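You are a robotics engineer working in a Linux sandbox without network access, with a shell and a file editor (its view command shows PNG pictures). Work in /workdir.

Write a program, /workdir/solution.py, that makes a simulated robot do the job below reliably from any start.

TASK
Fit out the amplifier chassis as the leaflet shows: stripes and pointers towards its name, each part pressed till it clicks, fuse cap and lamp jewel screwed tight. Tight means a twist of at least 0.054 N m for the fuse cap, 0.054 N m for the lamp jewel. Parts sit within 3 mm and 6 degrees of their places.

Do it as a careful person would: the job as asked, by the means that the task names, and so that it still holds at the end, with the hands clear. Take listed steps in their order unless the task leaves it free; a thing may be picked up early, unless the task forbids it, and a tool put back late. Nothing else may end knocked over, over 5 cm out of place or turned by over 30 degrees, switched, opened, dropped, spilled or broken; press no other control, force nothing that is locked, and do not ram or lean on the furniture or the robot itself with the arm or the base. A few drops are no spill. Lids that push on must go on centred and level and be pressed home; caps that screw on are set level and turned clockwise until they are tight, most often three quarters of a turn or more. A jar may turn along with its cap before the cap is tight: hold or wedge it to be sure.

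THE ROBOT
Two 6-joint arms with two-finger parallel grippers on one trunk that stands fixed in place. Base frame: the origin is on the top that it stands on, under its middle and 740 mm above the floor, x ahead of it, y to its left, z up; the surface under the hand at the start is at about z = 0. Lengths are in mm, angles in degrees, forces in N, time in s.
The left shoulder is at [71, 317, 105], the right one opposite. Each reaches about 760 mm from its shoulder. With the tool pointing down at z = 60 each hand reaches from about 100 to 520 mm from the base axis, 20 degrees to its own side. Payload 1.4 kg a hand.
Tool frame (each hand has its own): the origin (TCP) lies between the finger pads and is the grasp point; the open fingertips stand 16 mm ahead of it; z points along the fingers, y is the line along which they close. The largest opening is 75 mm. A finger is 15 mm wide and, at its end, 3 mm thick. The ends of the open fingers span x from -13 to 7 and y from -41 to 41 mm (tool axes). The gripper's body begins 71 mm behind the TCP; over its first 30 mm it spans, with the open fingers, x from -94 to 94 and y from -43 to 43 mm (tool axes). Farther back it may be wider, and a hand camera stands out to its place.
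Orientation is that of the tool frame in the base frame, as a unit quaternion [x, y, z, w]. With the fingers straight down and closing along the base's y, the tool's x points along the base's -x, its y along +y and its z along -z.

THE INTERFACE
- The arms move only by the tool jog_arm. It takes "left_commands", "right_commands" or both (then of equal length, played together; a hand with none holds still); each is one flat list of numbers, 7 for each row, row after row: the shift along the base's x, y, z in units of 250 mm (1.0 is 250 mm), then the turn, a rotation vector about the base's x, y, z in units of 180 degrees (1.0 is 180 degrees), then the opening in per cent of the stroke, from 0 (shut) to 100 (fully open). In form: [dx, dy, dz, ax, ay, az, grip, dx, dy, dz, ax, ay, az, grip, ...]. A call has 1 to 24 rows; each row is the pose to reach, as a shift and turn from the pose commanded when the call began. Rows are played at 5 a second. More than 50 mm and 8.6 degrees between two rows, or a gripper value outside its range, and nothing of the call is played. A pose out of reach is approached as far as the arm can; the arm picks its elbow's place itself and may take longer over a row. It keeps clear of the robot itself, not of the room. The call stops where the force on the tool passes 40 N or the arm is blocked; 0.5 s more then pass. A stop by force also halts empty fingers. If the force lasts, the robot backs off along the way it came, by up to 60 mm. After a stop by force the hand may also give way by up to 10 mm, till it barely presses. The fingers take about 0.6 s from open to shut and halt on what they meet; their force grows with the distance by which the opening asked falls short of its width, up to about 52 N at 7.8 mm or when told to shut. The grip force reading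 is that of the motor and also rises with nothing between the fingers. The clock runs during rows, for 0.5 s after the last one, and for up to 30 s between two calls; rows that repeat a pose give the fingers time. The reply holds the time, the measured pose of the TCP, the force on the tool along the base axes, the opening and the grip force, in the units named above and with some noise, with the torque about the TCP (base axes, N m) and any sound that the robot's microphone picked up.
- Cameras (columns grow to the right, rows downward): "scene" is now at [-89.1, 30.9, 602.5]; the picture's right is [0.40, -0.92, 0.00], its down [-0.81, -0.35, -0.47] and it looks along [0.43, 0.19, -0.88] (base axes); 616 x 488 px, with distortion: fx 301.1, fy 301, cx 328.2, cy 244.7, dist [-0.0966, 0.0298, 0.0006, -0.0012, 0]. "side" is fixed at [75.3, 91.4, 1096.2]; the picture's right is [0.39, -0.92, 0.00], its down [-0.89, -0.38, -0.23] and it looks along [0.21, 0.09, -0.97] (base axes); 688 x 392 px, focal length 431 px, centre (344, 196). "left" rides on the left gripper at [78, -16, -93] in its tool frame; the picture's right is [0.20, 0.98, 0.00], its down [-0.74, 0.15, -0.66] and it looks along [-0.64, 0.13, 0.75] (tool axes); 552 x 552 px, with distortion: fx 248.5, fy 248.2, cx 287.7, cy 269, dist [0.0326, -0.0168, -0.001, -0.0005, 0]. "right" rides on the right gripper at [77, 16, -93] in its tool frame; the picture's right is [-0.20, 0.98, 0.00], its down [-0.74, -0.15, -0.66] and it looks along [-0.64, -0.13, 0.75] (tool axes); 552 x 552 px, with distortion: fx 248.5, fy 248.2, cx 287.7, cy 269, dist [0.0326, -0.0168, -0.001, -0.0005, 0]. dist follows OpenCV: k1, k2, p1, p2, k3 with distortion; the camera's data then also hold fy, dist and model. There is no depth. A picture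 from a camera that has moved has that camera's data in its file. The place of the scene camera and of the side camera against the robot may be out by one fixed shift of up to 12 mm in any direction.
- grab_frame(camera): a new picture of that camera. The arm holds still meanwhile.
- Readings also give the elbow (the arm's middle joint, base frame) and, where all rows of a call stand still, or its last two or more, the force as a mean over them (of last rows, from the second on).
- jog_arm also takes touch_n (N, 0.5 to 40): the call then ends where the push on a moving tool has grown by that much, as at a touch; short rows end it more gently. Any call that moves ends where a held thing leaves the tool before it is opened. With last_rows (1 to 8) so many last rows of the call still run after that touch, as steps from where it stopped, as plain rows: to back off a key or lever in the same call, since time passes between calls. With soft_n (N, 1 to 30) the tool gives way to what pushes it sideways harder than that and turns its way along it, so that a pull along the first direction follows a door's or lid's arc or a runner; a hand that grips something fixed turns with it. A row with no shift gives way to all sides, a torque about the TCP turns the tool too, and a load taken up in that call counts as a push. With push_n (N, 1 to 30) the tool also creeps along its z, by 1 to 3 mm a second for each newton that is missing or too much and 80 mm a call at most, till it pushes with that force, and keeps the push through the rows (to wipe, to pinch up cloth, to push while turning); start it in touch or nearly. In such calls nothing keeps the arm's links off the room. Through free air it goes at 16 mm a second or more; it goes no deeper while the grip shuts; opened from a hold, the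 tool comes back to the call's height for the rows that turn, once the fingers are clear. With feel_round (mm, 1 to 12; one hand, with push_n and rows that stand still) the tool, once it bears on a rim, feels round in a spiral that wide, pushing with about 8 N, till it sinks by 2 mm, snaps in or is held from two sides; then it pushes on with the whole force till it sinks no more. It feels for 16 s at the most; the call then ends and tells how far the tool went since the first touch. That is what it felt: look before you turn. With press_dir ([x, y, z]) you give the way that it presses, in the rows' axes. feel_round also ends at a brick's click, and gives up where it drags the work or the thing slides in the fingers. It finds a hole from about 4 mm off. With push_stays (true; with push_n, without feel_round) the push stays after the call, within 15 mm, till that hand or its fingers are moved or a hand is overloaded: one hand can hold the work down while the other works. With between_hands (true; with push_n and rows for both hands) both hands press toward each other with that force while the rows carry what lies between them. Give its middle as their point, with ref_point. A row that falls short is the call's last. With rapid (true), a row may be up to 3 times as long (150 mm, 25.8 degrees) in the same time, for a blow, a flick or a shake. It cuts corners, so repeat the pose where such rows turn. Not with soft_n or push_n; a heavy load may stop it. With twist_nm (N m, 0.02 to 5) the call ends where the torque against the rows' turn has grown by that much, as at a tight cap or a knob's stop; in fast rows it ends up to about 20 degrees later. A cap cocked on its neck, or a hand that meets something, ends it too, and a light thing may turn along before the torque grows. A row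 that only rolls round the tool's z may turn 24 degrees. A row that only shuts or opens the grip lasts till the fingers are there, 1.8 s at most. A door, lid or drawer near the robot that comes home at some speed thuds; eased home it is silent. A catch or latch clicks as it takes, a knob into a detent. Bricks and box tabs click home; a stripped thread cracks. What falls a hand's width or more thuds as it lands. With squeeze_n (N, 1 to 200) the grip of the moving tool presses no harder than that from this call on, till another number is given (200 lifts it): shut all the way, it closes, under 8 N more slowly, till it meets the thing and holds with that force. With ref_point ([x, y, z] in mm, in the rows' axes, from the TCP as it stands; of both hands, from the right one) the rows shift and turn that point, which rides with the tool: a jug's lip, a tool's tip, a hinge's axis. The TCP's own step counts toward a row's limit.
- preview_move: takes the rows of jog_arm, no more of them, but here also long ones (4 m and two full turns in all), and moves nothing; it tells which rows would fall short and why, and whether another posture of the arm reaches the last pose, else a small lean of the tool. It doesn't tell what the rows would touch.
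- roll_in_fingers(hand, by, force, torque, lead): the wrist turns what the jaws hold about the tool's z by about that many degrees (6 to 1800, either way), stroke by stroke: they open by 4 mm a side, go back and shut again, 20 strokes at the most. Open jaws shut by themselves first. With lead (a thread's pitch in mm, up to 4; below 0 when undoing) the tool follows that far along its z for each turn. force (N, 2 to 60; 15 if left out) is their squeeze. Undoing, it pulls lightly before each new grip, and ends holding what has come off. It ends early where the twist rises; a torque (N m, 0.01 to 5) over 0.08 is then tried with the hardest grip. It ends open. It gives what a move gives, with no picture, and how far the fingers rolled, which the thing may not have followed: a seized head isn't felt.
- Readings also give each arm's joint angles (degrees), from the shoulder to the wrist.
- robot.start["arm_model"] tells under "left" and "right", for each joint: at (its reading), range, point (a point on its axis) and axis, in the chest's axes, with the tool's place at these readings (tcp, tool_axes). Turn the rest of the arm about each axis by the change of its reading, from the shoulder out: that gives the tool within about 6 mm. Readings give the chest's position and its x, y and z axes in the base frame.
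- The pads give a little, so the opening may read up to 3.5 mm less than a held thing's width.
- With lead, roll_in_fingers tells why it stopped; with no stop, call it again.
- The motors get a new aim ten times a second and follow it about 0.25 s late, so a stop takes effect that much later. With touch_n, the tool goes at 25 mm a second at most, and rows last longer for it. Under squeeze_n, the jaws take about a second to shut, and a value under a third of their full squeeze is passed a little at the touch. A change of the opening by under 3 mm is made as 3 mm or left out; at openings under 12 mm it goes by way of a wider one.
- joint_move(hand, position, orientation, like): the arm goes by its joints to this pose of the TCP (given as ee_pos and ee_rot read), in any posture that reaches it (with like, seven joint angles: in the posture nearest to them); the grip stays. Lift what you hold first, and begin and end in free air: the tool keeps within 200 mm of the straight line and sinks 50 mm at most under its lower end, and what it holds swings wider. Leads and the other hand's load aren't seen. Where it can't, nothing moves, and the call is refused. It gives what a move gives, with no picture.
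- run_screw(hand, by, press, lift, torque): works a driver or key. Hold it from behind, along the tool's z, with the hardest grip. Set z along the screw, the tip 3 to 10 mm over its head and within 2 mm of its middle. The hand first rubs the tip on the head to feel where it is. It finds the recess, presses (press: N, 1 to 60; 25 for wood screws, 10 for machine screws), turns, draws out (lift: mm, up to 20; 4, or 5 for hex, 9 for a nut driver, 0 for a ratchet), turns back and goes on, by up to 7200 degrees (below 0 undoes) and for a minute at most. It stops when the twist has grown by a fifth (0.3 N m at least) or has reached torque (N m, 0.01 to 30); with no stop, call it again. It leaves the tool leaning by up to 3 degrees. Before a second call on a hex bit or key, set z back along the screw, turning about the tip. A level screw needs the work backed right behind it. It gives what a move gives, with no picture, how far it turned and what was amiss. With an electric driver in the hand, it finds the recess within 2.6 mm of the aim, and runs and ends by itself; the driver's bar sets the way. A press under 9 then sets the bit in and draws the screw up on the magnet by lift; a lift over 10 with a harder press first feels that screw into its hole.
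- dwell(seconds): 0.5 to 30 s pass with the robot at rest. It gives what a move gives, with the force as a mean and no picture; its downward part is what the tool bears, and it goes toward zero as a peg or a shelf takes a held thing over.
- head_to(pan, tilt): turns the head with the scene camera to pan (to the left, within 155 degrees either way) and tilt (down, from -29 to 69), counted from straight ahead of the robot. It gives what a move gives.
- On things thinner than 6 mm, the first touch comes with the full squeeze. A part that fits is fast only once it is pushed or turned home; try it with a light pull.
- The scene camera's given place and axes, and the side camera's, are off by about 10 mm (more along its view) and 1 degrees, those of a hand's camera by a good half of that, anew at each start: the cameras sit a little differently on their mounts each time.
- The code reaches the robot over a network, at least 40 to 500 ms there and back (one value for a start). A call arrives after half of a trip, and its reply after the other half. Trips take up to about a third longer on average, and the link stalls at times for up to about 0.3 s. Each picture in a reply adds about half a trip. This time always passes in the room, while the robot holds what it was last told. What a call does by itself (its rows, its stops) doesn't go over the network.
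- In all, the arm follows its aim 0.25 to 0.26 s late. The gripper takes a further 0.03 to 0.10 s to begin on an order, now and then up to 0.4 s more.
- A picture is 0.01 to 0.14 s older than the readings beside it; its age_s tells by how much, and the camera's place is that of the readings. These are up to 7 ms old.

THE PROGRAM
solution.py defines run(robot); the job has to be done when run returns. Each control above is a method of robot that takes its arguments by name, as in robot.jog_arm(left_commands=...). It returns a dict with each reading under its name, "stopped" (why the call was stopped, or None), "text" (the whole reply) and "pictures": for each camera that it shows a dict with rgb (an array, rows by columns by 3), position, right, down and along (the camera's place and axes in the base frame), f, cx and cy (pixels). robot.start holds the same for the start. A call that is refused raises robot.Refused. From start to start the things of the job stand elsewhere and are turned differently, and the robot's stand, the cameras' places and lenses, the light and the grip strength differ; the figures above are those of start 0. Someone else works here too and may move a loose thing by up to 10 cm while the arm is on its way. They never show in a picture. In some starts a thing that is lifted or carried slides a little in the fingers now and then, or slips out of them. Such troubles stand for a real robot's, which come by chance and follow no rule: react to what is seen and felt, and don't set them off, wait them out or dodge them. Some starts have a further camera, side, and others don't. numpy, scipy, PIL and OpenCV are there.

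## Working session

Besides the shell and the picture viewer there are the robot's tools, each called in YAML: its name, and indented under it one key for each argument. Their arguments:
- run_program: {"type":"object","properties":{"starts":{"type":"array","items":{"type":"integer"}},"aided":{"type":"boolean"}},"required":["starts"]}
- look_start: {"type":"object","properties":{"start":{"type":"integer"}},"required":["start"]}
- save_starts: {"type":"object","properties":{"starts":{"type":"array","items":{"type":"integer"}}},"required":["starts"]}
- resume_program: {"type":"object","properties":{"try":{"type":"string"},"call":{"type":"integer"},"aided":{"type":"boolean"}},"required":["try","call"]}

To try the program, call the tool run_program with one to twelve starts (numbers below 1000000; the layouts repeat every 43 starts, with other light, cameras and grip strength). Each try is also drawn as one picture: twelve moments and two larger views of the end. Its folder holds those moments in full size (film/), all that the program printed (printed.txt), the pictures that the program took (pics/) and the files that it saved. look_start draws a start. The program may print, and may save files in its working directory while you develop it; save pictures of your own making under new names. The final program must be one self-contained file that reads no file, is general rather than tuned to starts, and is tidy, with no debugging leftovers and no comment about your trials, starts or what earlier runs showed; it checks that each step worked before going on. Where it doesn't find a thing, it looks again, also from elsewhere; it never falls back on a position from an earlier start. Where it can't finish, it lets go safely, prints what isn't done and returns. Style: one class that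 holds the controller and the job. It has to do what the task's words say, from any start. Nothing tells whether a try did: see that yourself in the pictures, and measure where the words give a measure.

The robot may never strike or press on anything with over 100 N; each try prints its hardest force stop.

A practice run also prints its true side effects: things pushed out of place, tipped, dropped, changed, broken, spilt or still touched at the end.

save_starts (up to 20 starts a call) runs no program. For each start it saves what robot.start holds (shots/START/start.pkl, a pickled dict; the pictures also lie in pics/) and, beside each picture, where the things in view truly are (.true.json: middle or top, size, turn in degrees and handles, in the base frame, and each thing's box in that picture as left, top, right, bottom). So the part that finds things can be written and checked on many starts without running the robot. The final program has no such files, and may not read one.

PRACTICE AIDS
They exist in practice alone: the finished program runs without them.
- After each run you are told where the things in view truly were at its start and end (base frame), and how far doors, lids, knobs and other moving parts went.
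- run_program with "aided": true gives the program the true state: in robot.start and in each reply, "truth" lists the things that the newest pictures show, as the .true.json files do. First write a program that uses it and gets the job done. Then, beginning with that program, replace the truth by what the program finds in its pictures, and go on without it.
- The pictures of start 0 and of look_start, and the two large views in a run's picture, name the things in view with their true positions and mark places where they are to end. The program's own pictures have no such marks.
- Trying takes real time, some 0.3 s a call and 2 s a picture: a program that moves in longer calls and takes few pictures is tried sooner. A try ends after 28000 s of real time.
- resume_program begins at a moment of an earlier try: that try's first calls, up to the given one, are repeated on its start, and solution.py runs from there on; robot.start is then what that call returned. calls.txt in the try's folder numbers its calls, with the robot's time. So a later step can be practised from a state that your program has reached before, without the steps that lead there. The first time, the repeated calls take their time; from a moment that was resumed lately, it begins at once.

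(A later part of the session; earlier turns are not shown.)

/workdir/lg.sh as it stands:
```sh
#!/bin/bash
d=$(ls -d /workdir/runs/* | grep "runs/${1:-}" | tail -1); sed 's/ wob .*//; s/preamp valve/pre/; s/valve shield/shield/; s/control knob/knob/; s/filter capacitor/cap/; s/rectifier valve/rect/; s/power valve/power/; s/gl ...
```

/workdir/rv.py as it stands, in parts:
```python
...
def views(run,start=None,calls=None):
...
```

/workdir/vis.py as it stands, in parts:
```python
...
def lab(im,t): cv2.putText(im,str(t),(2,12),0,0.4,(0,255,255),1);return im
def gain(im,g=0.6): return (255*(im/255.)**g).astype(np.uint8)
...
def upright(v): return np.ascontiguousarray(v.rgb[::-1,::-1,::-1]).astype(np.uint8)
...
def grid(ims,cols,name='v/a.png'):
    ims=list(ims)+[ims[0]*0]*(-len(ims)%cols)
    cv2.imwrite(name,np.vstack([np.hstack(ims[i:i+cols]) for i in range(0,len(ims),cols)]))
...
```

```bash
cd /workdir; W=150 ./lg.sh '030_start16$' | awk '$1>=125 && $1<=345' | grep -v settle | cut -c1-150
```

```text
 125 323s m True 0.70 0.36 power at [77.2 230.1 -43.1] yaw -4.5 | err [0.2 0.1 -0.1] T -5 tilt 0 foot -43 known marks 0
 128 329s m True 0.68 0.36 power at [77.3 230 -43.1] yaw -4.4 | err [0.3 0 -0.1] T -5 tilt 0 foot -43 known marks 0
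 130 335s opening 28.2
 130 335s PUT [0 -28 0] yaw 0
 134 346s held power at [0.1 -27.9 25.3] yaw 0.4 | err [0 0.1 1.3] T 0 tilt 0 foot 23 sup 0.21 0.26 apart 13.1 marks 10
 137 352s held power at [-0.4 -27.8 18] yaw 0 | err [0.6 0.3 2] T -1 tilt 0 foot 16 sup 0.24 0.29 apart 3.6 marks 10
 139 359s lower [0.6 -0.3 9.7] F [-0.1 1.4 3.9]
 139 359s gap [0.6 -0.3 9.7] F [-0.1 1.4 3.9]
 140 362s gap [0.8 0 6.6] F [0.4 1.3 11.1]
 141 364s gap [0.7 0.4 4.9] F [-2.4 0.6 14.2]
 142 366s ! heard: snap
 143 368s gap [0.7 -0.4 0.9] F [-0.4 -0.9 0]
 143 368s press True [0.7 -0.4 0.9]
 145 372s === seat 3 power cpu 36
 145 372s plan power [35.3 488.3 -40] left cost 15 tilt 40 az -180 h 71 yaw 320 via [77 230 -43] 0.5s
 145 372s PICK left power at [35.3 488.3 -40] yaw 178 tilt 78.4 head 177 | err [-9.7 4.4 2.8] T -175 tilt 92 foot -54
 151 389s m True 0.54 0.36 power at [31.3 488.3 -40.1] yaw -178.8 tilt 78.3 head -180 | err [-13.7 2 2.8] T -175 tilt 92 foot -54 marks 0
 156 404s m True 0.06 0.31 power at [32.8 485.2 -40.2] yaw -179.8 tilt 78.3 head 179 | err [-12.2 -0.4 2.8] T -175 tilt 92 foot -54 marks 0
 159 410s m False 0.10 0.11 power at [32.8 485.2 -40.2] yaw -179.8 tilt 78.3 head 179 | err [-12.2 -0.4 2.8] T -175 tilt 92 foot -54 marks 0
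 160 413s SETBACK a power is not where it was
 160 413s === seat 3 power cpu 38
 160 413s LOCATE power [32.8 485.2 -40.2]
 168 429s match power at [-147.2 724.9 -33.3] yaw 178.6 tilt 91.1 head -1 | err [-105 237.8 -0.2] T -175 tilt 92 foot -54
 176 447s match None
 181 459s match power at [44.6 490.9 -44.1] yaw -178.1 tilt 85.2 head -175 | err [-1.1 1.3 -6.4] T -175 tilt 92 foot -54
 189 474s match power at [46.1 487.9 -24.2] yaw -0.9 tilt 105 head -179 | err [1.6 0.9 -1.6] T -175 tilt 92 foot -54
 189 474s m True 0.62 0.28 power at [46.2 488 -24.8] yaw -0.8 tilt 104.3 head -179 | err [1.6 1 -1.7] T -175 tilt 92 foot -54 marks 0
 189 474s plan power [46.2 488 -24.8] left cost 33.8 tilt 60 az -180 h 55 yaw 30 via [0 40 7.5] 0.5s
 189 474s PICK left power at [46.2 488 -24.8] yaw -0.8 tilt 104.3 head -179 | err [1.6 1 -1.7] T -175 tilt 92 foot -54
 193 487s m True 0.39 0.26 power at [49.8 487.6 -24.5] yaw -2.5 tilt 104.3 head 180 | err [5.2 1.7 -1.4] T -175 tilt 92 foot -54 marks 0
 196 494s m False 0.19 0.19 power at [49.8 487.6 -24.5] yaw -2.5 tilt 104.3 head 180 | err [5.2 1.7 -1.4] T -175 tilt 92 foot -54 marks 0
 197 496s SETBACK a power is not where it was
 197 496s === seat 3 power cpu 45
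 197 496s LOCATE power [49.8 487.6 -24.5]
 206 515s match power at [49.9 490.2 -32.4] yaw 5.5 tilt 91.3 head -175 | err [4.1 0 0.6] T -175 tilt 92 foot -54
 215 535s match power at [46.1 488.3 -25.5] yaw 0.9 tilt 101.8 head -178 | err [1 0.8 -0.5] T -175 tilt 92 foot -54
 215 535s m True 0.63 0.28 power at [46.7 488.4 -26.7] yaw 0.8 tilt 100.4 head -178 | err [1.4 0.8 -0.6] T -175 tilt 92 foot -54 marks 0
 215 535s plan power [46.7 488.4 -26.7] left cost 32 tilt 60 az -180 h 67 yaw 300 via [0 40 7.5] 0.6s
 215 535s PICK left power at [46.7 488.4 -26.7] yaw 0.8 tilt 100.4 head -178 | err [1.4 0.8 -0.6] T -175 tilt 92 foot -54
 221 555s m True 0.26 0.33 power at [45 491.4 -26.8] yaw 5.1 tilt 100.4 head -174 | err [-0.1 0.6 -0.8] T -175 tilt 92 foot -54 marks 0
 224 562s m True 0.41 0.29 power at [44.1 490 -27] yaw 3.5 tilt 100.2 head -175 | err [-1 0.5 -0.8] T -175 tilt 92 foot -54 marks 0
 227 568s m True 0.41 0.30 power at [41.6 490.1 -27] yaw 4.3 tilt 100.1 head -174 | err [-3.5 0 -0.6] T -175 tilt 92 foot -54 marks 0
 230 574s opening 28.5
 230 574s PUT [0 40 7.5] yaw 299
 236 593s held power at [7 27.9 27.7] yaw -60.7 tilt 17.3 | err [1.3 -1.8 6.7] T -53 tilt 8 foot 17 sup 0.14 0.24 apart 31.8 SLID [15 0.2 2.4 0.2 -17.
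 240 604s held power at [0.1 40.6 18.3] yaw -60.8 | err [2.1 -3.4 6.2] T -53 tilt 9 foot 9 sup 0.27 0.34 apart 8.5 marks 7
 242 610s lower [8.1 -5.9 10.5] F [-0.2 1.1 4.9]
 246 618s held power at [-3 46.1 20.7] yaw -60.8 tilt 3.9 | err [0.5 -0.5 8.6] T -53 tilt 9 foot 9 sup 0.26 0.47 apart 7.1 SLID [-5.9 -0.1 2.3 0 3.9 0
 248 625s lower [8.5 -7 12.7] F [0 0.1 5.1]
 254 640s held power at [0.7 41.9 20.5] yaw -60.4 tilt 0.6 | err [0.5 -0.7 8.5] T -52 tilt 5 foot 10 sup 0.37 0.41 apart 3.5 marks 7
 256 647s lower [8.3 -4.9 12.3] F [0 0.6 5.2]
 262 662s held power at [1.7 38.3 19.4] yaw -60.8 tilt 0.5 | err [0.6 -0.4 8.4] T -53 tilt 5 foot 9 sup 0.38 0.45 apart 3.1 marks 7
 264 668s lower [3.6 -4.9 7.8] F [-0.8 2.3 6.4]
 270 683s held power at [0.7 39.9 19.7] yaw -60.7 tilt 0.6 | err [0.3 0.2 7.7] T -52 tilt 3 foot 10 sup 0.52 0.49 apart 1.8 marks 7
 272 690s lower [1.1 -5.6 7.7] F [-3.1 1.2 7.3]
 278 705s held power at [-0.6 41.2 18.3] yaw -60.7 tilt 0.5 | err [-0.3 1.4 8.3] T -52 tilt 1 foot 10 sup 0.35 0.31 apart 13.1 marks 7
 280 712s lower [2.3 -5.7 8] F [-2.8 0.2 8]
 284 720s held power at [-2.1 44 17.6] yaw -60.6 tilt 0.2 | err [-1 2.2 8.6] T -52 tilt 2 foot 9 sup 0.24 0.32 apart 13.1 marks 7
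 286 726s lower [2.1 -3.6 7.1] F [-2.2 -0.1 7.1]
 287 729s SETBACK a power does not go into its place
 287 729s === seat 3 power cpu 53
 288 730s PUT [76.9 309.7 -43] yaw 330
 293 746s held power at [74.8 310.8 -23.2] yaw -29.8 tilt 0.9 | err [-0.5 0.9 7.8] T -20 tilt 4 foot -33 sup 0.45 0.51 apart 2.9 marks 0
 296 752s held power at [76.9 310.2 -26.2] yaw -30 tilt 0.2 | err [-0.1 0.4 7.8] T -21 tilt 4 foot -36 sup 0.45 0.49 apart 2.8 marks 0
 298 761s lower [4.4 -1.9 8] F [-1.2 0.9 3.6]
 303 772s held power at [77.2 311.1 -26.4] yaw -29.8 tilt 0.2 | err [0.1 0.2 7.6] T -20 tilt 3 foot -36 sup 0.45 0.48 apart 2.7 marks 0
 305 780s lower [4.6 -1.3 8.4] F [0.2 -0.1 4]
 309 788s held power at [76.7 311 -26.3] yaw -29.9 tilt 0.3 | err [0.5 0.1 8.7] T -20 tilt 3 foot -36 sup 0.45 0.48 apart 2.8 marks 0
 311 797s lower [2.7 -1.1 8.6] F [-1.7 0.8 3.8]
 317 812s held power at [77.7 310.5 -27.9] yaw -29.8 tilt 0.3 | err [0.9 0.4 8.1] T -20 tilt 4 foot -38 sup 0.46 0.50 apart 2.9 marks 0
 319 820s lower [4.7 -1.3 8.5] F [-0.5 2.3 3.8]
 323 828s held power at [76.9 310.3 -26.9] yaw -29.9 tilt 0.3 | err [0.8 0.1 8.1] T -20 tilt 4 foot -37 sup 0.46 0.49 apart 2.9 marks 0
 325 836s lower [3.3 -2.4 8.1] F [-1 0.2 3.4]
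 329 844s held power at [77.2 311.7 -26.5] yaw -29.9 | err [1.2 0.7 8.5] T -20 tilt 4 foot -36 sup 0.45 0.48 apart 2.9 marks 0
 331 852s lower [6.1 -2.1 8.3] F [-0.2 -0.3 3]
 337 868s held power at [75.8 311.9 -25.6] yaw -30 tilt 0.7 | err [2.6 0.3 8.4] T -20 tilt 3 foot -36 sup 0.44 0.39 apart 3.3 marks 0
 339 876s lower [2.8 0.4 8.2] F [-3.1 -0.3 4.5]
 340 878s SETBACK a power does not go into its place
 340 878s === seat 3 power cpu 56
 341 880s PUT [-0.5 389.7 -43] yaw 110
```

```bash
cd /workdir; W=150 ./lg.sh '030_start32$' | awk '$1>=85 && $1<=235' | grep -v settle | cut -c1-150
```

```text
 87 190s held cap at [72.2 -30.4 16.5] yaw 0 tilt 0.3 | err [0.4 -0.4 0.5] T 0 tilt 1 foot 16 sup 0.50 0.49 apart 0.8 marks 7
 89 195s lower [0 -0.4 10.5] F [1.6 -0.8 3.1]
 89 195s gap [0 -0.4 10.5] F [1.6 -0.8 3.1]
 90 197s gap [-0.8 -0.4 5.5] F [-2.2 1.6 5.1]
 91 200s gap [-0.9 0.8 3.2] F [-2.3 1.7 9.6]
 92 202s gap [-0.2 2.3 1.6] F [-1.9 1.5 15]
 93 204s ! heard: snap
 94 207s gap [-0.9 -0.4 0.5] F [-0.7 0.5 -0.1]
 94 207s press True [-0.9 -0.4 0.5]
 96 211s === seat 1 cap cpu 33
 96 211s plan cap [43.2 537.4 -31.9] left cost 19.1 tilt 50 az -180 h 72 yaw 310 via [76.9 390.7 -43] 0.6s
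 96 211s PICK left cap at [43.2 537.4 -31.9] yaw -177.1 tilt 86.9 head -175 | err [-0.6 1.1 3.1] T 4 tilt 90 foot -53
 102 226s m True 0.43 0.57 cap at [40.7 536.3 -31.9] yaw -177.6 tilt 87.2 head -175 | err [-3.1 0.2 2.9] T 4 tilt 90 foot -53 marks 0
 107 239s m True 0.07 0.44 cap at [39.1 535.5 -32.3] yaw -178.3 tilt 87.3 head -176 | err [-4.8 -0.2 2.5] T 4 tilt 90 foot -53 marks 0
 110 244s m True 0.10 0.44 cap at [38.9 536.4 -32.4] yaw -178.5 tilt 87.4 head -176 | err [-4.9 0.8 2.3] T 4 tilt 90 foot -53 marks 0
 112 248s opening 31.4
 112 248s PUT [76.9 390.7 -43] yaw 310
 118 265s held cap at [77.3 389.6 -18.4] yaw -50.2 | err [-0.7 1.6 6.6] T 119 tilt 3 foot -27 sup 0.36 0.56 apart 3.6 marks 0
 121 271s held cap at [76.5 390 -27.4] yaw -50 tilt 0.5 | err [-1.2 1.9 6.6] T 120 tilt 4 foot -36 sup 0.38 0.58 apart 3.6 marks 0
 123 278s lower [2.1 -0.5 6.1] F [-3.8 -0.8 3.9]
 128 289s held cap at [76.7 390.2 -27.3] yaw -50.1 tilt 0.6 | err [-1.9 2.1 6.7] T 119 tilt 4 foot -36 sup 0.31 0.58 apart 3.6 marks 0
 130 296s lower [2.1 -0.8 6] F [-2.5 -0.2 2.1]
 134 303s held cap at [78.1 391.2 -25.7] yaw -49.9 tilt 0.3 | err [-1.8 2.1 6.3] T 120 tilt 3 foot -34 sup 0.41 0.62 apart 3.6 marks 0
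 136 311s lower [1.7 0.2 6.2] F [-1 1 3]
 140 318s held cap at [77.2 388.9 -27.9] yaw -49.7 tilt 0.7 | err [-3.3 2.9 7.1] T 120 tilt 4 foot -36 sup 0.35 0.59 apart 3.6 marks 0
 142 325s lower [1.6 -0.5 5.7] F [-2.1 -0.2 2.3]
 146 332s held cap at [76.9 388.9 -26.4] yaw -50 tilt 0.5 | err [-3.7 3 6.6] T 119 tilt 4 foot -35 sup 0.34 0.58 apart 3.6 marks 0
 148 340s lower [0.9 -1.5 5.7] F [0.3 -0.6 3.2]
 154 353s held cap at [79.6 391.4 -26.1] yaw -50.1 tilt 0.2 | err [-3.4 3.3 6.9] T 119 tilt 3 foot -34 sup 0.37 0.61 apart 3.6 marks 0
 156 361s lower [3.4 -1.9 5.5] F [0.2 -0.4 2.5]
 160 368s held cap at [75.8 392.8 -24.9] yaw -50.2 tilt 0.2 | err [-3.3 2.8 6.1] T 119 tilt 3 foot -33 sup 0.39 0.61 apart 3.7 marks 0
 162 375s lower [1.5 0.5 6.4] F [-0.9 0.4 2.2]
 163 378s SETBACK a cap does not go into its place
 163 378s === seat 1 cap cpu 37
 164 379s PUT [77.2 390.5 -43] yaw 310
 167 384s held cap at [74.4 391.5 -19.1] yaw -50 tilt 0.5 | err [-5.2 3.6 5.9] T 119 tilt 3 foot -27 sup 0.34 0.61 apart 3.7 marks 0
 170 390s held cap at [77.8 390.3 -26.5] yaw -50.2 | err [-5.2 4.4 5.5] T 119 tilt 3 foot -34 sup 0.36 0.60 apart 3.7 marks 0
 172 397s lower [2.7 -0.8 5.4] F [-1.1 0.7 3.3]
 178 411s held cap at [78.3 390.7 -26.3] yaw -49.8 tilt 0.4 | err [-4.4 3.7 5.7] T 120 tilt 3 foot -34 sup 0.36 0.60 apart 3.7 marks 0
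 180 419s lower [4 -2 5.4] F [0.7 0.8 1.8]
 184 426s held cap at [77.2 391.3 -26.2] yaw -50.2 tilt 0.2 | err [-4.9 4.3 5.8] T 119 tilt 3 foot -34 sup 0.36 0.60 apart 3.6 marks 0
 186 433s lower [2.3 -1.1 5.3] F [-0.8 2.3 2]
 190 440s held cap at [79.3 388.7 -27.5] yaw -50.2 tilt 0.2 | err [-5.6 3.6 6.5] T 119 tilt 3 foot -35 sup 0.37 0.65 apart 3.6 marks 0
 192 448s lower [1.8 -0.4 5.1] F [-2.3 -0.2 2.9]
 197 458s held cap at [79 387.5 -25.9] yaw -50.2 tilt 0.2 | err [-6 4.4 6.1] T 119 tilt 3 foot -33 sup 0.37 0.65 apart 3.6 marks 0
 199 466s lower [1.9 -1.7 5.5] F [-1.4 0.5 2.4]
 203 473s held cap at [81.1 389.9 -25.6] yaw -50.3 tilt 0.3 | err [-5.8 4.8 5.4] T 119 tilt 3 foot -33 sup 0.36 0.65 apart 3.6 marks 0
 205 480s lower [4.1 -2.5 5] F [0.4 0.4 2.1]
 211 494s held cap at [76.8 391.7 -25.5] yaw -50.1 tilt 0.7 | err [-6.4 5.1 5.5] T 119 tilt 2 foot -32 sup 0.34 0.63 apart 3.6 marks 0
 213 502s lower [1 0.2 5.4] F [-0.4 1.9 2.6]
 214 504s SETBACK a cap does not go into its place
 214 504s === seat 1 cap cpu 40
 215 506s PUT [0.9 390.6 -43] yaw 300
 218 512s held cap at [-0.8 393.1 -18.7] yaw -59.7 tilt 0.6 | err [-5.5 4 6.3] T 109 tilt 3 foot -27 sup 0.33 0.63 apart 3.5 marks 0
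 222 521s held cap at [2.2 390.7 -26.1] yaw -60.1 | err [-5.8 4.7 6.9] T 109 tilt 3 foot -34 sup 0.35 0.66 apart 3.6 marks 0
 224 529s lower [2.1 -0.6 5.8] F [-1.1 2.4 4.6]
 228 536s held cap at [3 391.2 -26.4] yaw -60.2 tilt 0.4 | err [-5.9 4.1 6.6] T 109 tilt 3 foot -34 sup 0.33 0.64 apart 3.6 marks 0
 230 543s lower [2.5 -3.1 5.7] F [0.4 0.6 3]
 234 550s held cap at [0.2 391.3 -25.9] yaw -60.2 | err [-6.7 4.4 6.1] T 109 tilt 3 foot -34 sup 0.34 0.64 apart 3.5 marks 0
```

```bash
cd /workdir; cat rv.py; cat vis.py; cat ed.py; ls runs/030_start16/pics | head -5
```

```text
"""offline access to the views of a job run"""
from vis import *
import devjob,glob
from devjob import rundir,restored,f1
def views(run,start=None,calls=None):
    d=rundir(run,start);out=[]
    grabs=[int(l.split()[0]) for l in open(d+'/calls.txt') if 'grab_frame' in l]
    pics=sorted((f for f in glob.glob(d+'/pics/*.png') if int(f.split('/')[-1].split('_')[0])),key=lambda f:int(f.split('/')[-1].split('_')[0]))
    name=dict(zip(grabs[::-1],pics[::-1]))
    for w in pickle.load(open(d+'/views.pkl','rb')):
        if calls is not None and w['call'] not in calls: continue
        v=SimpleNamespace(**w);v.rgb=np.ascontiguousarray(cv2.imread(name[v.call])[...,::-1]).astype(np.float32)
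        v.grey=v.rgb.mean(2);v.free=np.ones(v.grey.shape,np.float32);v.gradients=gradients(v.rgb)
        c=v.places[0][:3,3];v.W=v.places[0]@shift(-(290 if c[0]<315 else 340),-round(c[1]/50)*50,-50)
        AmplifierFitter.mask_gripper(SimpleNamespace(finger_lines=lambda h,o:AmplifierFitter.finger_lines(None,h,o)),v)
        out.append(v)
    return out
def state(run,v,start=None):
    cks=sorted(int(f.split('ck')[-1][:-4]) for f in glob.glob(rundir(run,start)+'/ck*.pkl'))
    A=restored(run,max([c for c in cks if c<=v.call] or cks[:1]),None,start);A.places=list(v.places);A.truth=v.truth
    for p,(n,pose,sunk) in zip(A.parts,v.parts): p.pose=pose;p.sunk=sunk
    return A
def nearest(v,name):
    ts=[t for t in v.truth if t['name']==name]
    return min(ts,key=lambda t:np.linalg.norm(carry(v.W,[t['centre']])[0]-v.tool[:3,3]))
from core import *
import pickle,mont
np.set_printoptions(precision=2,suppress=True,linewidth=170)
def vcam(v,C,half,res=None,n=300,up=(0,0,1)):
    """virtual camera at the view's place, looking at C; returns picture and projector"""
    C=np.array(C,float);o=v.pose[:3,3];z=unit(C-o);x=unit(np.cross(z,up));y=np.cross(z,x)
    g=(np.arange(n)-(n-1)/2)*2*half/n
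    P=C+g[None,:,None]*x+g[:,None,None]*y
    uv=project(v,P).astype(np.float32);im=cv2.remap(np.ascontiguousarray(v.rgb).astype(np.uint8),uv[...,0],uv[...,1],cv2.INTER_CUBIC)
    D=np.linalg.norm(C-o)
    def pr(X):
        d=np.asarray(X,float)-o;return np.stack([d@x,d@y],-1)/(d@z)[...,None]*D*n/(2*half)+(n-1)/2
    pr.ray=lambda u:(o,unit(C+(u[0]-(n-1)/2)*2*half/n*x+(u[1]-(n-1)/2)*2*half/n*y-o))
    return np.ascontiguousarray(im[...,::-1]),pr
def dots(im,p,c=(0,255,0)):
    for u in np.reshape(p,(-1,2)):
        if 0<=u[0]<im.shape[1]-1 and 0<=u[1]<im.shape[0]-1: im[int(round(u[1])),int(round(u[0]))]=c
def circ(x,y,z,r,n=40):
    a=np.linspace(0,2*np.pi,n,endpoint=False);return np.c_[x+r*np.cos(a),y+r*np.sin(a),a*0+z]
def box(x0,x1,y0,y1,z0,z1,n=30):
    c=np.array([(x,y,z) for x in(x0,x1) for y in (y0,y1) for z in (z0,z1)],float)
    return np.concatenate([np.linspace(c[i],c[i^b],n) for i in range(8) for b in(1,2,4) if i<i^b])
def lab(im,t): cv2.putText(im,str(t),(2,12),0,0.4,(0,255,255),1);return im
def gain(im,g=0.6): return (255*(im/255.)**g).astype(np.uint8)
def ray(v,u):
    K=np.array([[v.focal[0],0,v.centre[0]],[0,v.focal[1],v.centre[1]],[0,0,1]])
    n=cv2.undistortPointsIter(np.array(u,float).reshape(-1,1,2),K,np.array(v.dist,float),None,None,(3,20,1e-9)).reshape(2)
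    return v.pose[:3,3],unit(v.pose[:3,:3]@[*n,1])
def onz(v,u,z):
    o,d=ray(v,u);return o+d*(z-o[2])/d[2]
def load(run,start=None):
    import glob
    d=sorted(glob.glob(f'/workdir/runs/{run:03d}_start{"*" if start is None else start}'))[0]
    D=pickle.load(open(d+'/views.pkl','rb'))
    A=AmplifierFitter(SimpleNamespace(start=pickle.load(open('/workdir/shots/0/start.pkl','rb'))))
    vars(A).update(D['state'])
    for v in D['views']:
        v.rgb=v.rgb.astype(np.float32);v.grey=v.rgb.mean(2);v.free=v.free.astype(np.float32);v.gradients=gradients(v.rgb)
        if hasattr(v,'hand'): A.place_view(v)
    return A,D['views']
def upright(v): return np.ascontiguousarray(v.rgb[::-1,::-1,::-1]).astype(np.uint8)
def axis_frame(foot,top):
    z=unit(np.array(top,float)-foot);x=unit(np.cross([0.01,1,0.02],z));T=shift(*foot);T[:3,:3]=np.c_[x,np.cross(z,x),z];return T
def side(v,T,H,R=24,res=0.2,lo=-8):
    e=carry(inverse(T),[v.pose[:3,3]])[0];s=unit(np.array([-e[1],e[0],0]))
    z=np.arange(H+12,lo,-res);r=np.arange(-R,R,res)
    P=z[:,None,None]*[0,0,1]+r[None,:,None]*s
    uv=project(v,carry(T,P)).astype(np.float32);im=gain(cv2.remap(v.rgb.astype(np.uint8),uv[...,0],uv[...,1],cv2.INTER_CUBIC))[...,::-1].copy()
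    for zz in range(0,int(H)+1,5):
        y=int(round((H+12-zz)/res));cv2.line(im,(0,y),(12 if zz%10 else 6,y),(0,255,0),1)
        if zz%10==0: cv2.putText(im,str(zz),(7,y+4),0,0.35,(0,255,255),1)
    def pr(X):
        d=X-e;n=np.cross(s,[0,0,1]);Y=e+d*((-e@n)/(d@n))[:,None];return np.c_[(Y@s+R)/res,(H+12-Y[:,2])/res]
    return im,pr,e
_D={}
def data(st):
    if not _D: _D.update(pickle.load(open('/workdir/data.pkl','rb')))
    D=_D[st];A=AmplifierFitter(SimpleNamespace(start=pickle.load(open('/workdir/shots/0/start.pkl','rb'))));vars(A).update(D['state']);V=[]
    for w in D['views']:
        v=SimpleNamespace(**vars(w));v.rgb=v.rgb.astype(np.float32);v.grey=v.rgb.mean(2);v.free=v.free.astype(np.float32);v.gradients=gradients(v.rgb);V.append(v)
    return A,V,D['truth'],D['W']
STARTS=(10,11,16,20,28,32,34,42,15)
_C=[]
def close(run=None,n=None):
    if not _C: _C.extend(pickle.load(open('/workdir/close.pkl','rb')))
    out=[]
    for w in _C:
        if (run is None or w.run==run) and (n is None or w.n in np.atleast_1d(n)):
            v=SimpleNamespace(**vars(w));v.rgb=v.rgb.astype(np.float32);v.grey=v.rgb.mean(2);v.free=v.free.astype(np.float32);v.gradients=gradients(v.rgb);out.append(v)
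    return out
KS={n:make_kind(n,f) for n,f in KINDS.items()}
def standing(v,t):
    return v.W@shift(*t['centre'])@shift(0,0,-HT[t['name']]/2)@turn('z',t['yaw']+90)
def overlay(v,k,P,n=420,crop=0.3,half=None,c=(0,255,0),label=''):
    im,pr=vcam(v,carry(P,[(0,0,k.height/2)])[0],half or max(k.height*0.55,k.radius*1.5)+4,n=n,up=P[:3,2]+1e-3)
    im=gain(im,0.55);e=carry(inverse(P),[v.pose[:3,3]])[0]
    p,_=body_outline(k,e)
    if k.stripe: p=np.vstack([p,stripe_outline(k)[0]])
    p=p[~behind_body(k,p,e)]
    for u in pr(carry(P,p)): cv2.circle(im,tuple(int(round(x*4)) for x in u),3,c,-1,cv2.LINE_AA,2)
    return lab(np.ascontiguousarray(im[:,int(n*(.5-crop)):int(n*(.5+crop))]),label)
def grid(ims,cols,name='v/a.png'):
    ims=list(ims)+[ims[0]*0]*(-len(ims)%cols)
    cv2.imwrite(name,np.vstack([np.hstack(ims[i:i+cols]) for i in range(0,len(ims),cols)]))
HT=dict(zip(KINDS,(74,88,98,58,64,32,20,25,20)))
def sub(p,a,b,n=1):
    p='/workdir/'+p;s=open(p).read();assert a in s,(p,a);open(p,'w').write(s.replace(a,b) if n==0 else s.replace(a,b,n))
def between(p,a,b,new):
    p='/workdir/'+p;s=open(p).read();i=s.index(a);j=s.index(b,i) if b else len(s);open(p,'w').write(s[:i]+new+s[j:])
000_left.json
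000_left.png
000_right.json
000_right.png
000_scene.json
```

```bash
cd /workdir; cat > t30.py <<'E'
from rv import *
ims=[]
for st,calls in ((16,(227,254,296)),(32,(110,118,121)),(10,(201,208,211))):
    for v in views(30,st,calls):
        ims.append(lab(gain(upright(v),0.7),f'{st} {v.call}'))
grid(ims,3)
E
python3 t30.py
```

```text
(no output)
```

View /workdir/v/a.png

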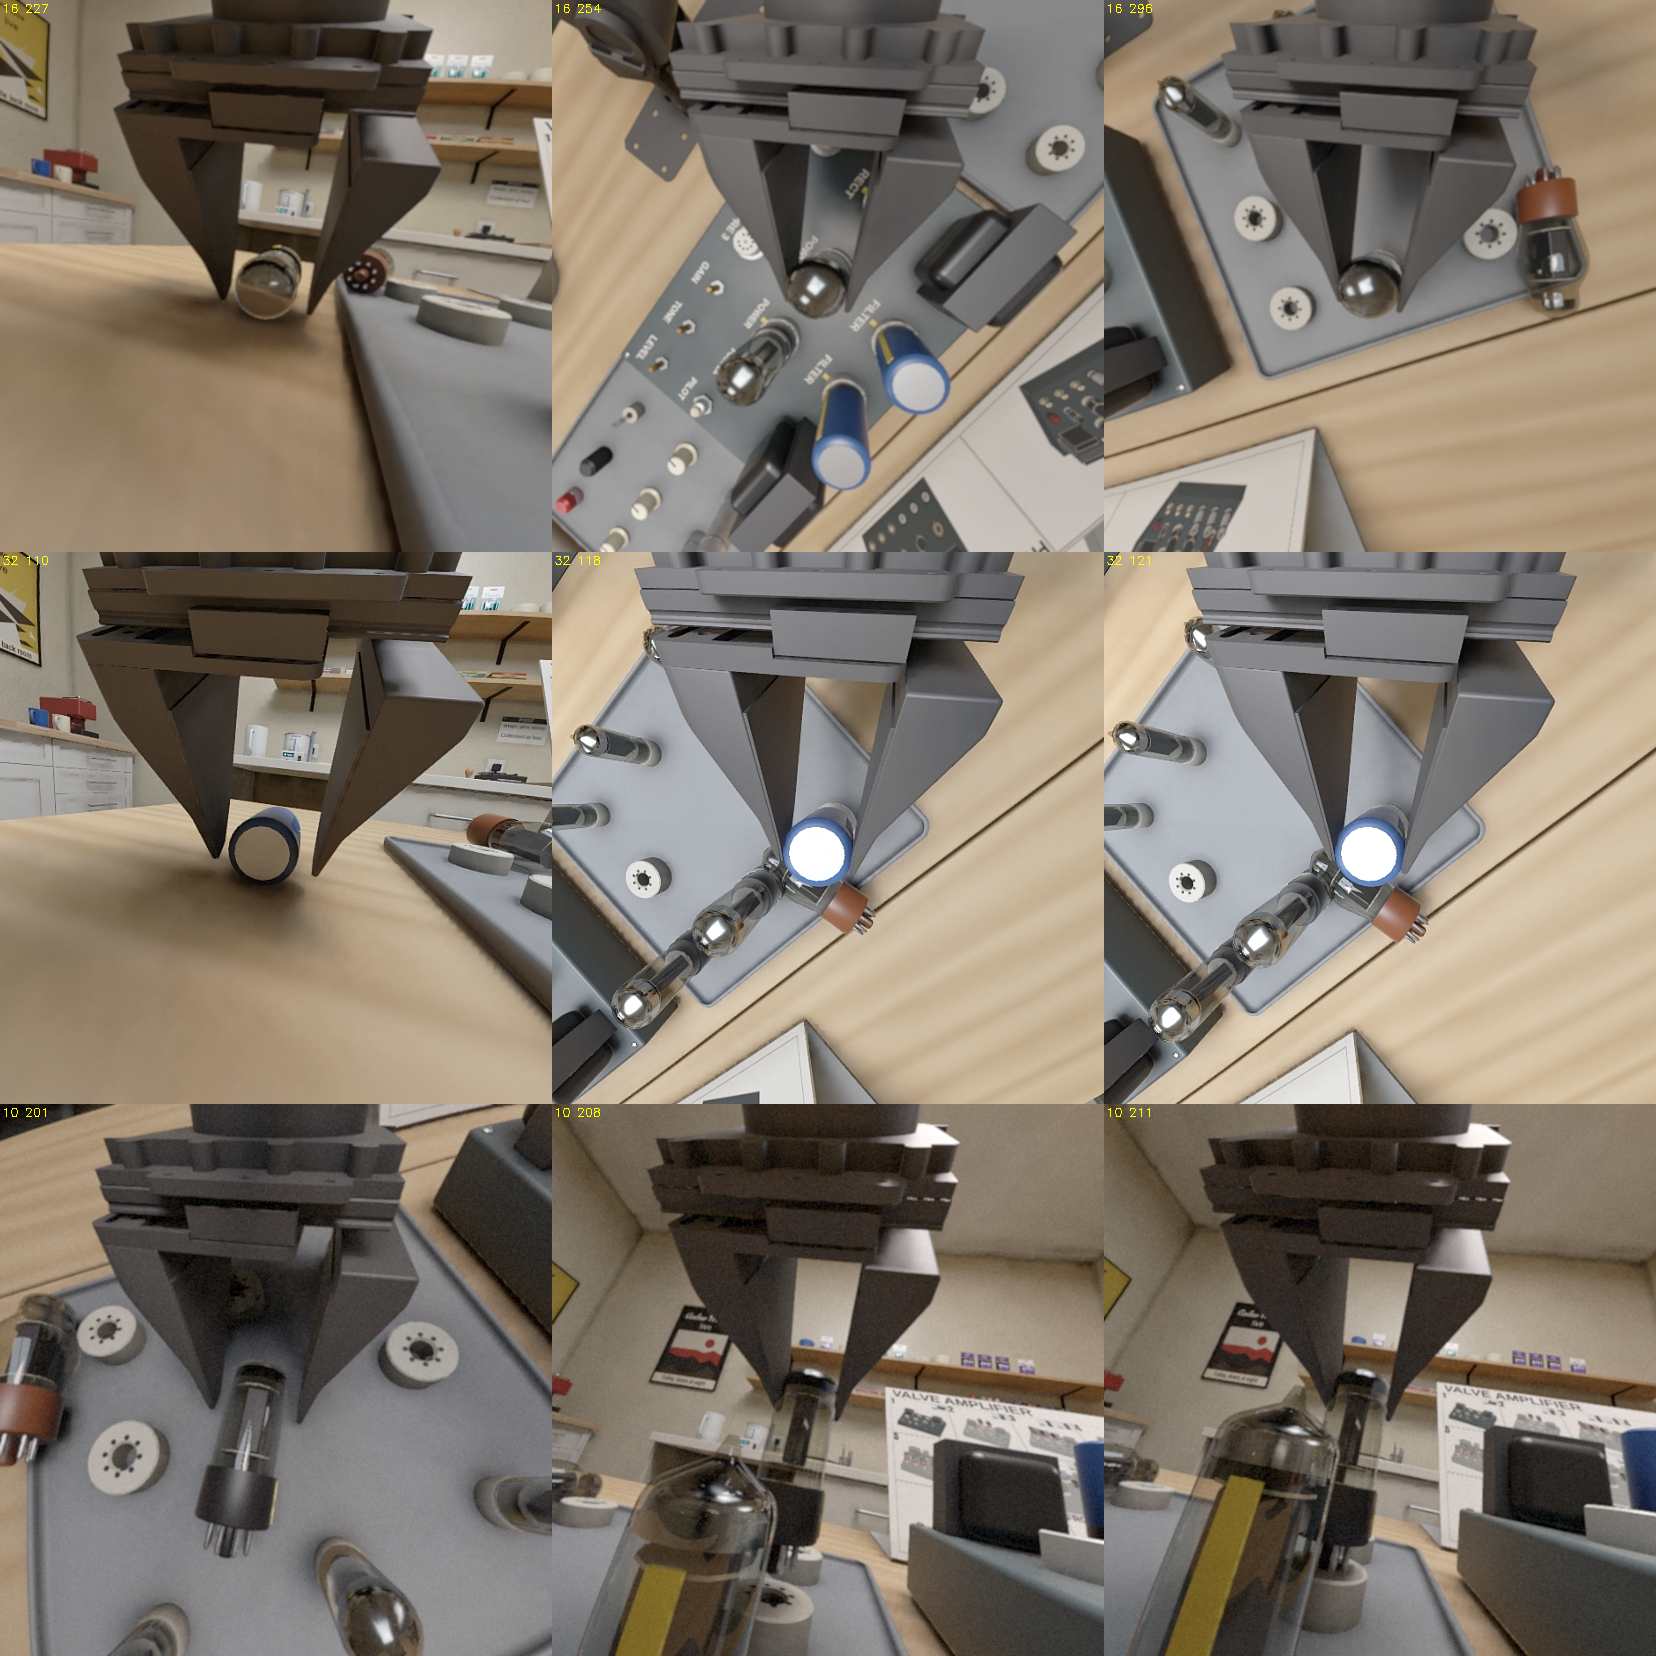

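```bash
cd /workdir; for a in "11 100 140" "8 255 295" "15 335 370" "20 160 255"; do set -- $a; echo "-- $1"; W=165 ./lg.sh "030_start$1\$" | awk -v a=$2 -v b=$3 '$1>=a && $1<=b' | grep -v -E "settle|gap|match" | cut -c1-165; done
```

```text
-- 11
 103 277s m True 0.63 0.38 cap at [-40.6 430.8 -27.2] yaw 0 tilt 89.9 head -0 | err [-1.6 2.6 1.8] T -180 tilt 90 foot -51 marks 0
 108 291s m True 0.60 0.34 cap at [-42.2 429.6 -27.2] yaw 178.8 tilt 90.1 head 1 | err [-2.2 2.2 1.7] T -180 tilt 90 foot -51 marks 0
 113 304s m True 0.57 0.39 cap at [-42.2 430 -27.3] yaw -179.4 tilt 90.3 head 1 | err [-2.2 2.8 1.5] T -180 tilt 90 foot -51 marks 0
 118 318s m True 0.59 0.39 cap at [-42.1 430 -27.3] yaw -179.1 tilt 90.5 head 1 | err [-2.1 1.8 1.4] T -180 tilt 90 foot -51 marks 0
 121 325s opening 31.5
 121 325s PUT [72 31 7.5] yaw 350
 127 344s held cap at [73.1 30.2 23.7] yaw -10.1 tilt 0.2 | err [2.2 1.2 -0.3] T -126 tilt 1 foot 23 sup 0.38 0.34 apart 1 marks 0
 130 351s held cap at [72.1 30.5 15.8] yaw -10.1 tilt 0.4 | err [2.4 1.7 -0.2] T -126 tilt 0 foot 15 sup 0.37 0.34 apart 1.2 marks 0
 132 357s lower [2.1 1.5 2.5] F [-1.8 0.9 0.7]
 137 364s m False 01 0.09 cap at [71.8 31 7.5] yaw -10 | err [22.9 35 29.5] T -123 tilt 91 foot -9 marks 2
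 137 364s SETBACK a cap did not stay where it was put
 137 364s === seat 1 cap cpu 36
 138 367s LOCATE cap [71.8 31 7.5]
-- 8
 255 635s held power at [61.6 239 -24.1] yaw -65.5 tilt 90.6 head 120 | err [0.5 -1 1.4] T -61 tilt 92 foot -50 sup 0.36 0.27 apart 2.8 marks 0
 257 640s lower [1.1 0.5 0.6] F [0.7 -0.5 0.7]
 262 646s m True 0.62 0.46 power at [62 239.3 -28.2] yaw -60.6 tilt 90.9 head 120 | err [0.3 -0.4 0.1] T -62 tilt 92 foot -54 marks 0
 262 646s === seat 3 power cpu 50
 262 646s plan power [62 239.3 -28.2] left cost 22.4 tilt 70 az 0 h 73 yaw 20 via [0 40 7.5] 0.6s
 262 646s PICK left power at [62 239.3 -28.2] yaw -60.6 tilt 90.9 head 120 | err [0.3 -0.4 0.1] T -62 tilt 92 foot -54
 266 656s m True 0.76 0.46 power at [62.8 238.9 -28.1] yaw -59.7 tilt 90.9 head 120 | err [0.5 -1.2 0.2] T -62 tilt 92 foot -54 marks 0
 269 663s m True 0.52 0.45 power at [63.9 236.7 -28] yaw -59.7 tilt 90.9 head 121 | err [1.6 -3.4 0.3] T -62 tilt 92 foot -54 marks 0
 272 669s m True 0.57 0.42 power at [63.9 236.7 -27.9] yaw -59.6 tilt 91.1 head 121 | err [1.6 -3.4 0.2] T -62 tilt 92 foot -54 marks 0
 275 676s opening 28.1
 275 676s PUT [0 40 7.5] yaw 20
 281 694s held power at [0.5 38.8 26.3] yaw 19.6 tilt 0.2 | err [0.3 0.8 -1.7] T -114 tilt 1 foot 28 sup 0.36 0.36 apart 3.3 marks 3
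 284 700s held power at [-0.4 40.2 17.7] yaw 19.9 | err [0.6 0.2 -2.3] T -114 tilt 1 foot 19 sup 0.37 0.37 apart 3.3 marks 3
 286 706s lower [1.4 -0.3 0.3] F [-1.3 0.3 1.8]
 291 713s m False 0.13 0.14 power at [0.1 40 7.5] yaw 20 | err [-17 -33 11.5] T -113 tilt 56 foot -2 marks 3
 291 713s SETBACK a power did not stay where it was put
 291 713s === seat 3 power cpu 53
 291 713s LOCATE power [0.1 40 7.5]
-- 15
 338 779s ! heard: snap
 339 782s press True [0.4 -0.6 -0.1]
 341 786s === seat 4 rect cpu 114
 341 786s plan rect [-40.1 540.1 -35.1] left cost 24 tilt 90 az 0 h 82 yaw 280 via [0 108 7.5] 0.5s
 341 786s PICK left rect at [-40.1 540.1 -35.1] yaw 42.3 tilt 83.1 head 39 | err [-1.4 1.9 1.8] T -140 tilt 86 foot -61
 345 797s m True 0.66 0.28 rect at [-40.3 539.9 -35.4] yaw 41.1 tilt 83.2 head 38 | err [-0.9 0.8 1.5] T -140 tilt 86 foot -61 marks 0
 348 803s m True 0.72 0.35 rect at [-39.8 540.7 -36] yaw 40.7 tilt 82.9 head 38 | err [-0.3 1.4 1.1] T -140 tilt 86 foot -61 marks 0
 350 807s opening 30.6
 350 807s PUT [0 108 7.5] yaw 280
 356 826s held rect at [0.3 109.4 26.2] yaw -80 tilt 0.3 | err [-0.5 2.5 1.2] T 126 tilt 3 foot 23 sup 0.22 0.27 apart 4 marks 0
 360 835s held rect at [-0.4 108.3 19.3] yaw -80 | err [-1.3 1.4 1.3] T 126 tilt 3 foot 16 sup 0.23 0.29 apart 4.1 marks 0
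 362 841s lower [0.3 -1.6 2.7] F [-0.5 1.6 2.3]
 367 847s m False 0.19 0.09 rect at [0 108 7.5] yaw -80.2 | err [-31.3 48.5 39.5] T 104 tilt 86 foot -7 marks 0
 367 847s SETBACK a rect did not stay where it was put
 367 847s === seat 4 rect cpu 116
 367 847s LOCATE rect [0 108 7.5]
-- 20
 162 350s held power at [-1.8 -28.9 26] yaw -0.2 tilt 0.3 | err [0.3 -0.1 0] T 0 tilt 0 foot 25 sup 0.29 0.33 apart 1.6 marks 9
 165 355s held power at [0 -27.5 16.8] yaw -0.1 tilt 0.4 | err [0 0.1 -0.2] T 0 tilt 1 foot 16 sup 0.34 0.38 apart 5.1 marks 9
 167 361s lower [0.4 0.3 9] F [0.3 -1.4 3.2]
 171 369s ! heard: snap
 172 372s press True [0.5 0.7 -0.6]
 174 375s === seat 3 power cpu 44
 174 375s plan power [124.9 370.8 -27.8] left cost 34.9 tilt 70 az -170 h 77 yaw 0 via [0 40 7.5] 0.6s
 174 375s PICK left power at [124.9 370.8 -27.8] yaw 19.2 tilt 91.3 head -161 | err [1.3 1.3 0.3] T 7 tilt 92 foot -49
 178 385s m True 0.59 0.59 power at [125.6 370.3 -27.6] yaw 18.6 tilt 91.4 head -161 | err [1.9 1.3 0.4] T 7 tilt 92 foot -49 marks 0
 181 391s m True 0.50 0.54 power at [125.4 369.9 -27.2] yaw 18.4 tilt 91.6 head -162 | err [1.7 1 0.6] T 7 tilt 92 foot -49 marks 0
 184 396s opening 28.1
 184 396s PUT [0 40 7.5] yaw 0
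 189 411s held power at [-0.6 39.8 25.4] yaw -0.3 tilt 0.2 | err [0.5 -0.3 -1.6] T -99 tilt 0 foot 26 sup 0.47 0.44 apart 0.4 marks 0
 192 416s held power at [0.2 39.3 17.6] yaw -0.2 tilt 0.4 | err [1 -0.4 -1.4] T -99 tilt 0 foot 18 sup 0.47 0.47 apart 0.3 marks 0
 194 422s lower [0.3 -0.8 1] F [-1.1 1.1 1.6]
 199 428s m False 0.03 0.06 power at [0 40 7.5] yaw 0 | err [55.1 -5.6 36.5] T 4 tilt 94 foot -8 marks 5
 199 428s SETBACK a power did not stay where it was put
 199 428s === seat 3 power cpu 46
 199 428s LOCATE power [0 40 7.5]
 217 461s m True 0.64 0.33 power at [-8.4 49.3 15.9] yaw 4.1 tilt 90.7 head -176 | err [2.8 0.1 0.3] T 4 tilt 94 foot -8 marks 11
 217 461s plan power [-8.4 49.3 15.9] left cost 29.1 tilt 60 az 0 h 28 yaw 0 via [0 40 7.5] 0.7s
 217 461s PICK left power at [-8.4 49.3 15.9] yaw 4.1 tilt 90.7 head -176 | err [2.8 0.1 0.3] T 4 tilt 94 foot -8
 223 479s m True 0.66 0.32 power at [-9.7 50 15.9] yaw 4.9 tilt 90.8 head -175 | err [1.5 0.1 0.3] T 4 tilt 94 foot -8 marks 12
 226 484s m True 0.53 0.36 power at [-7.9 50.1 15.9] yaw 5.4 tilt 90.8 head -174 | err [3.3 -0.1 0.3] T 4 tilt 94 foot -8 marks 9
 230 493s m True 0.52 0.37 power at [-7.9 50.1 16] yaw 5.4 tilt 90.9 head -174 | err [3.3 -0.2 0.3] T 4 tilt 94 foot -8 marks 9
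 233 498s opening 31.3
 233 498s PUT [0 40 7.5] yaw -0
 239 517s SETBACK the left hand is caught on something
 239 517s === seat 3 power cpu 52
 240 519s PUT [-159.7 225.9 -33.5] yaw 10
 246 536s held power at [-160.8 229.1 -20] yaw 11 tilt 91.9 head -90 | err [-0.9 2.1 8.5] T 94 tilt 99 foot -57 sup 0.23 0.32 apart 13 marks 0
 251 550s SETBACK the left hand is caught on something
 251 550s === seat 3 power cpu 54
 252 552s PUT [-169.7 265.9 -33.5] yaw 0
```

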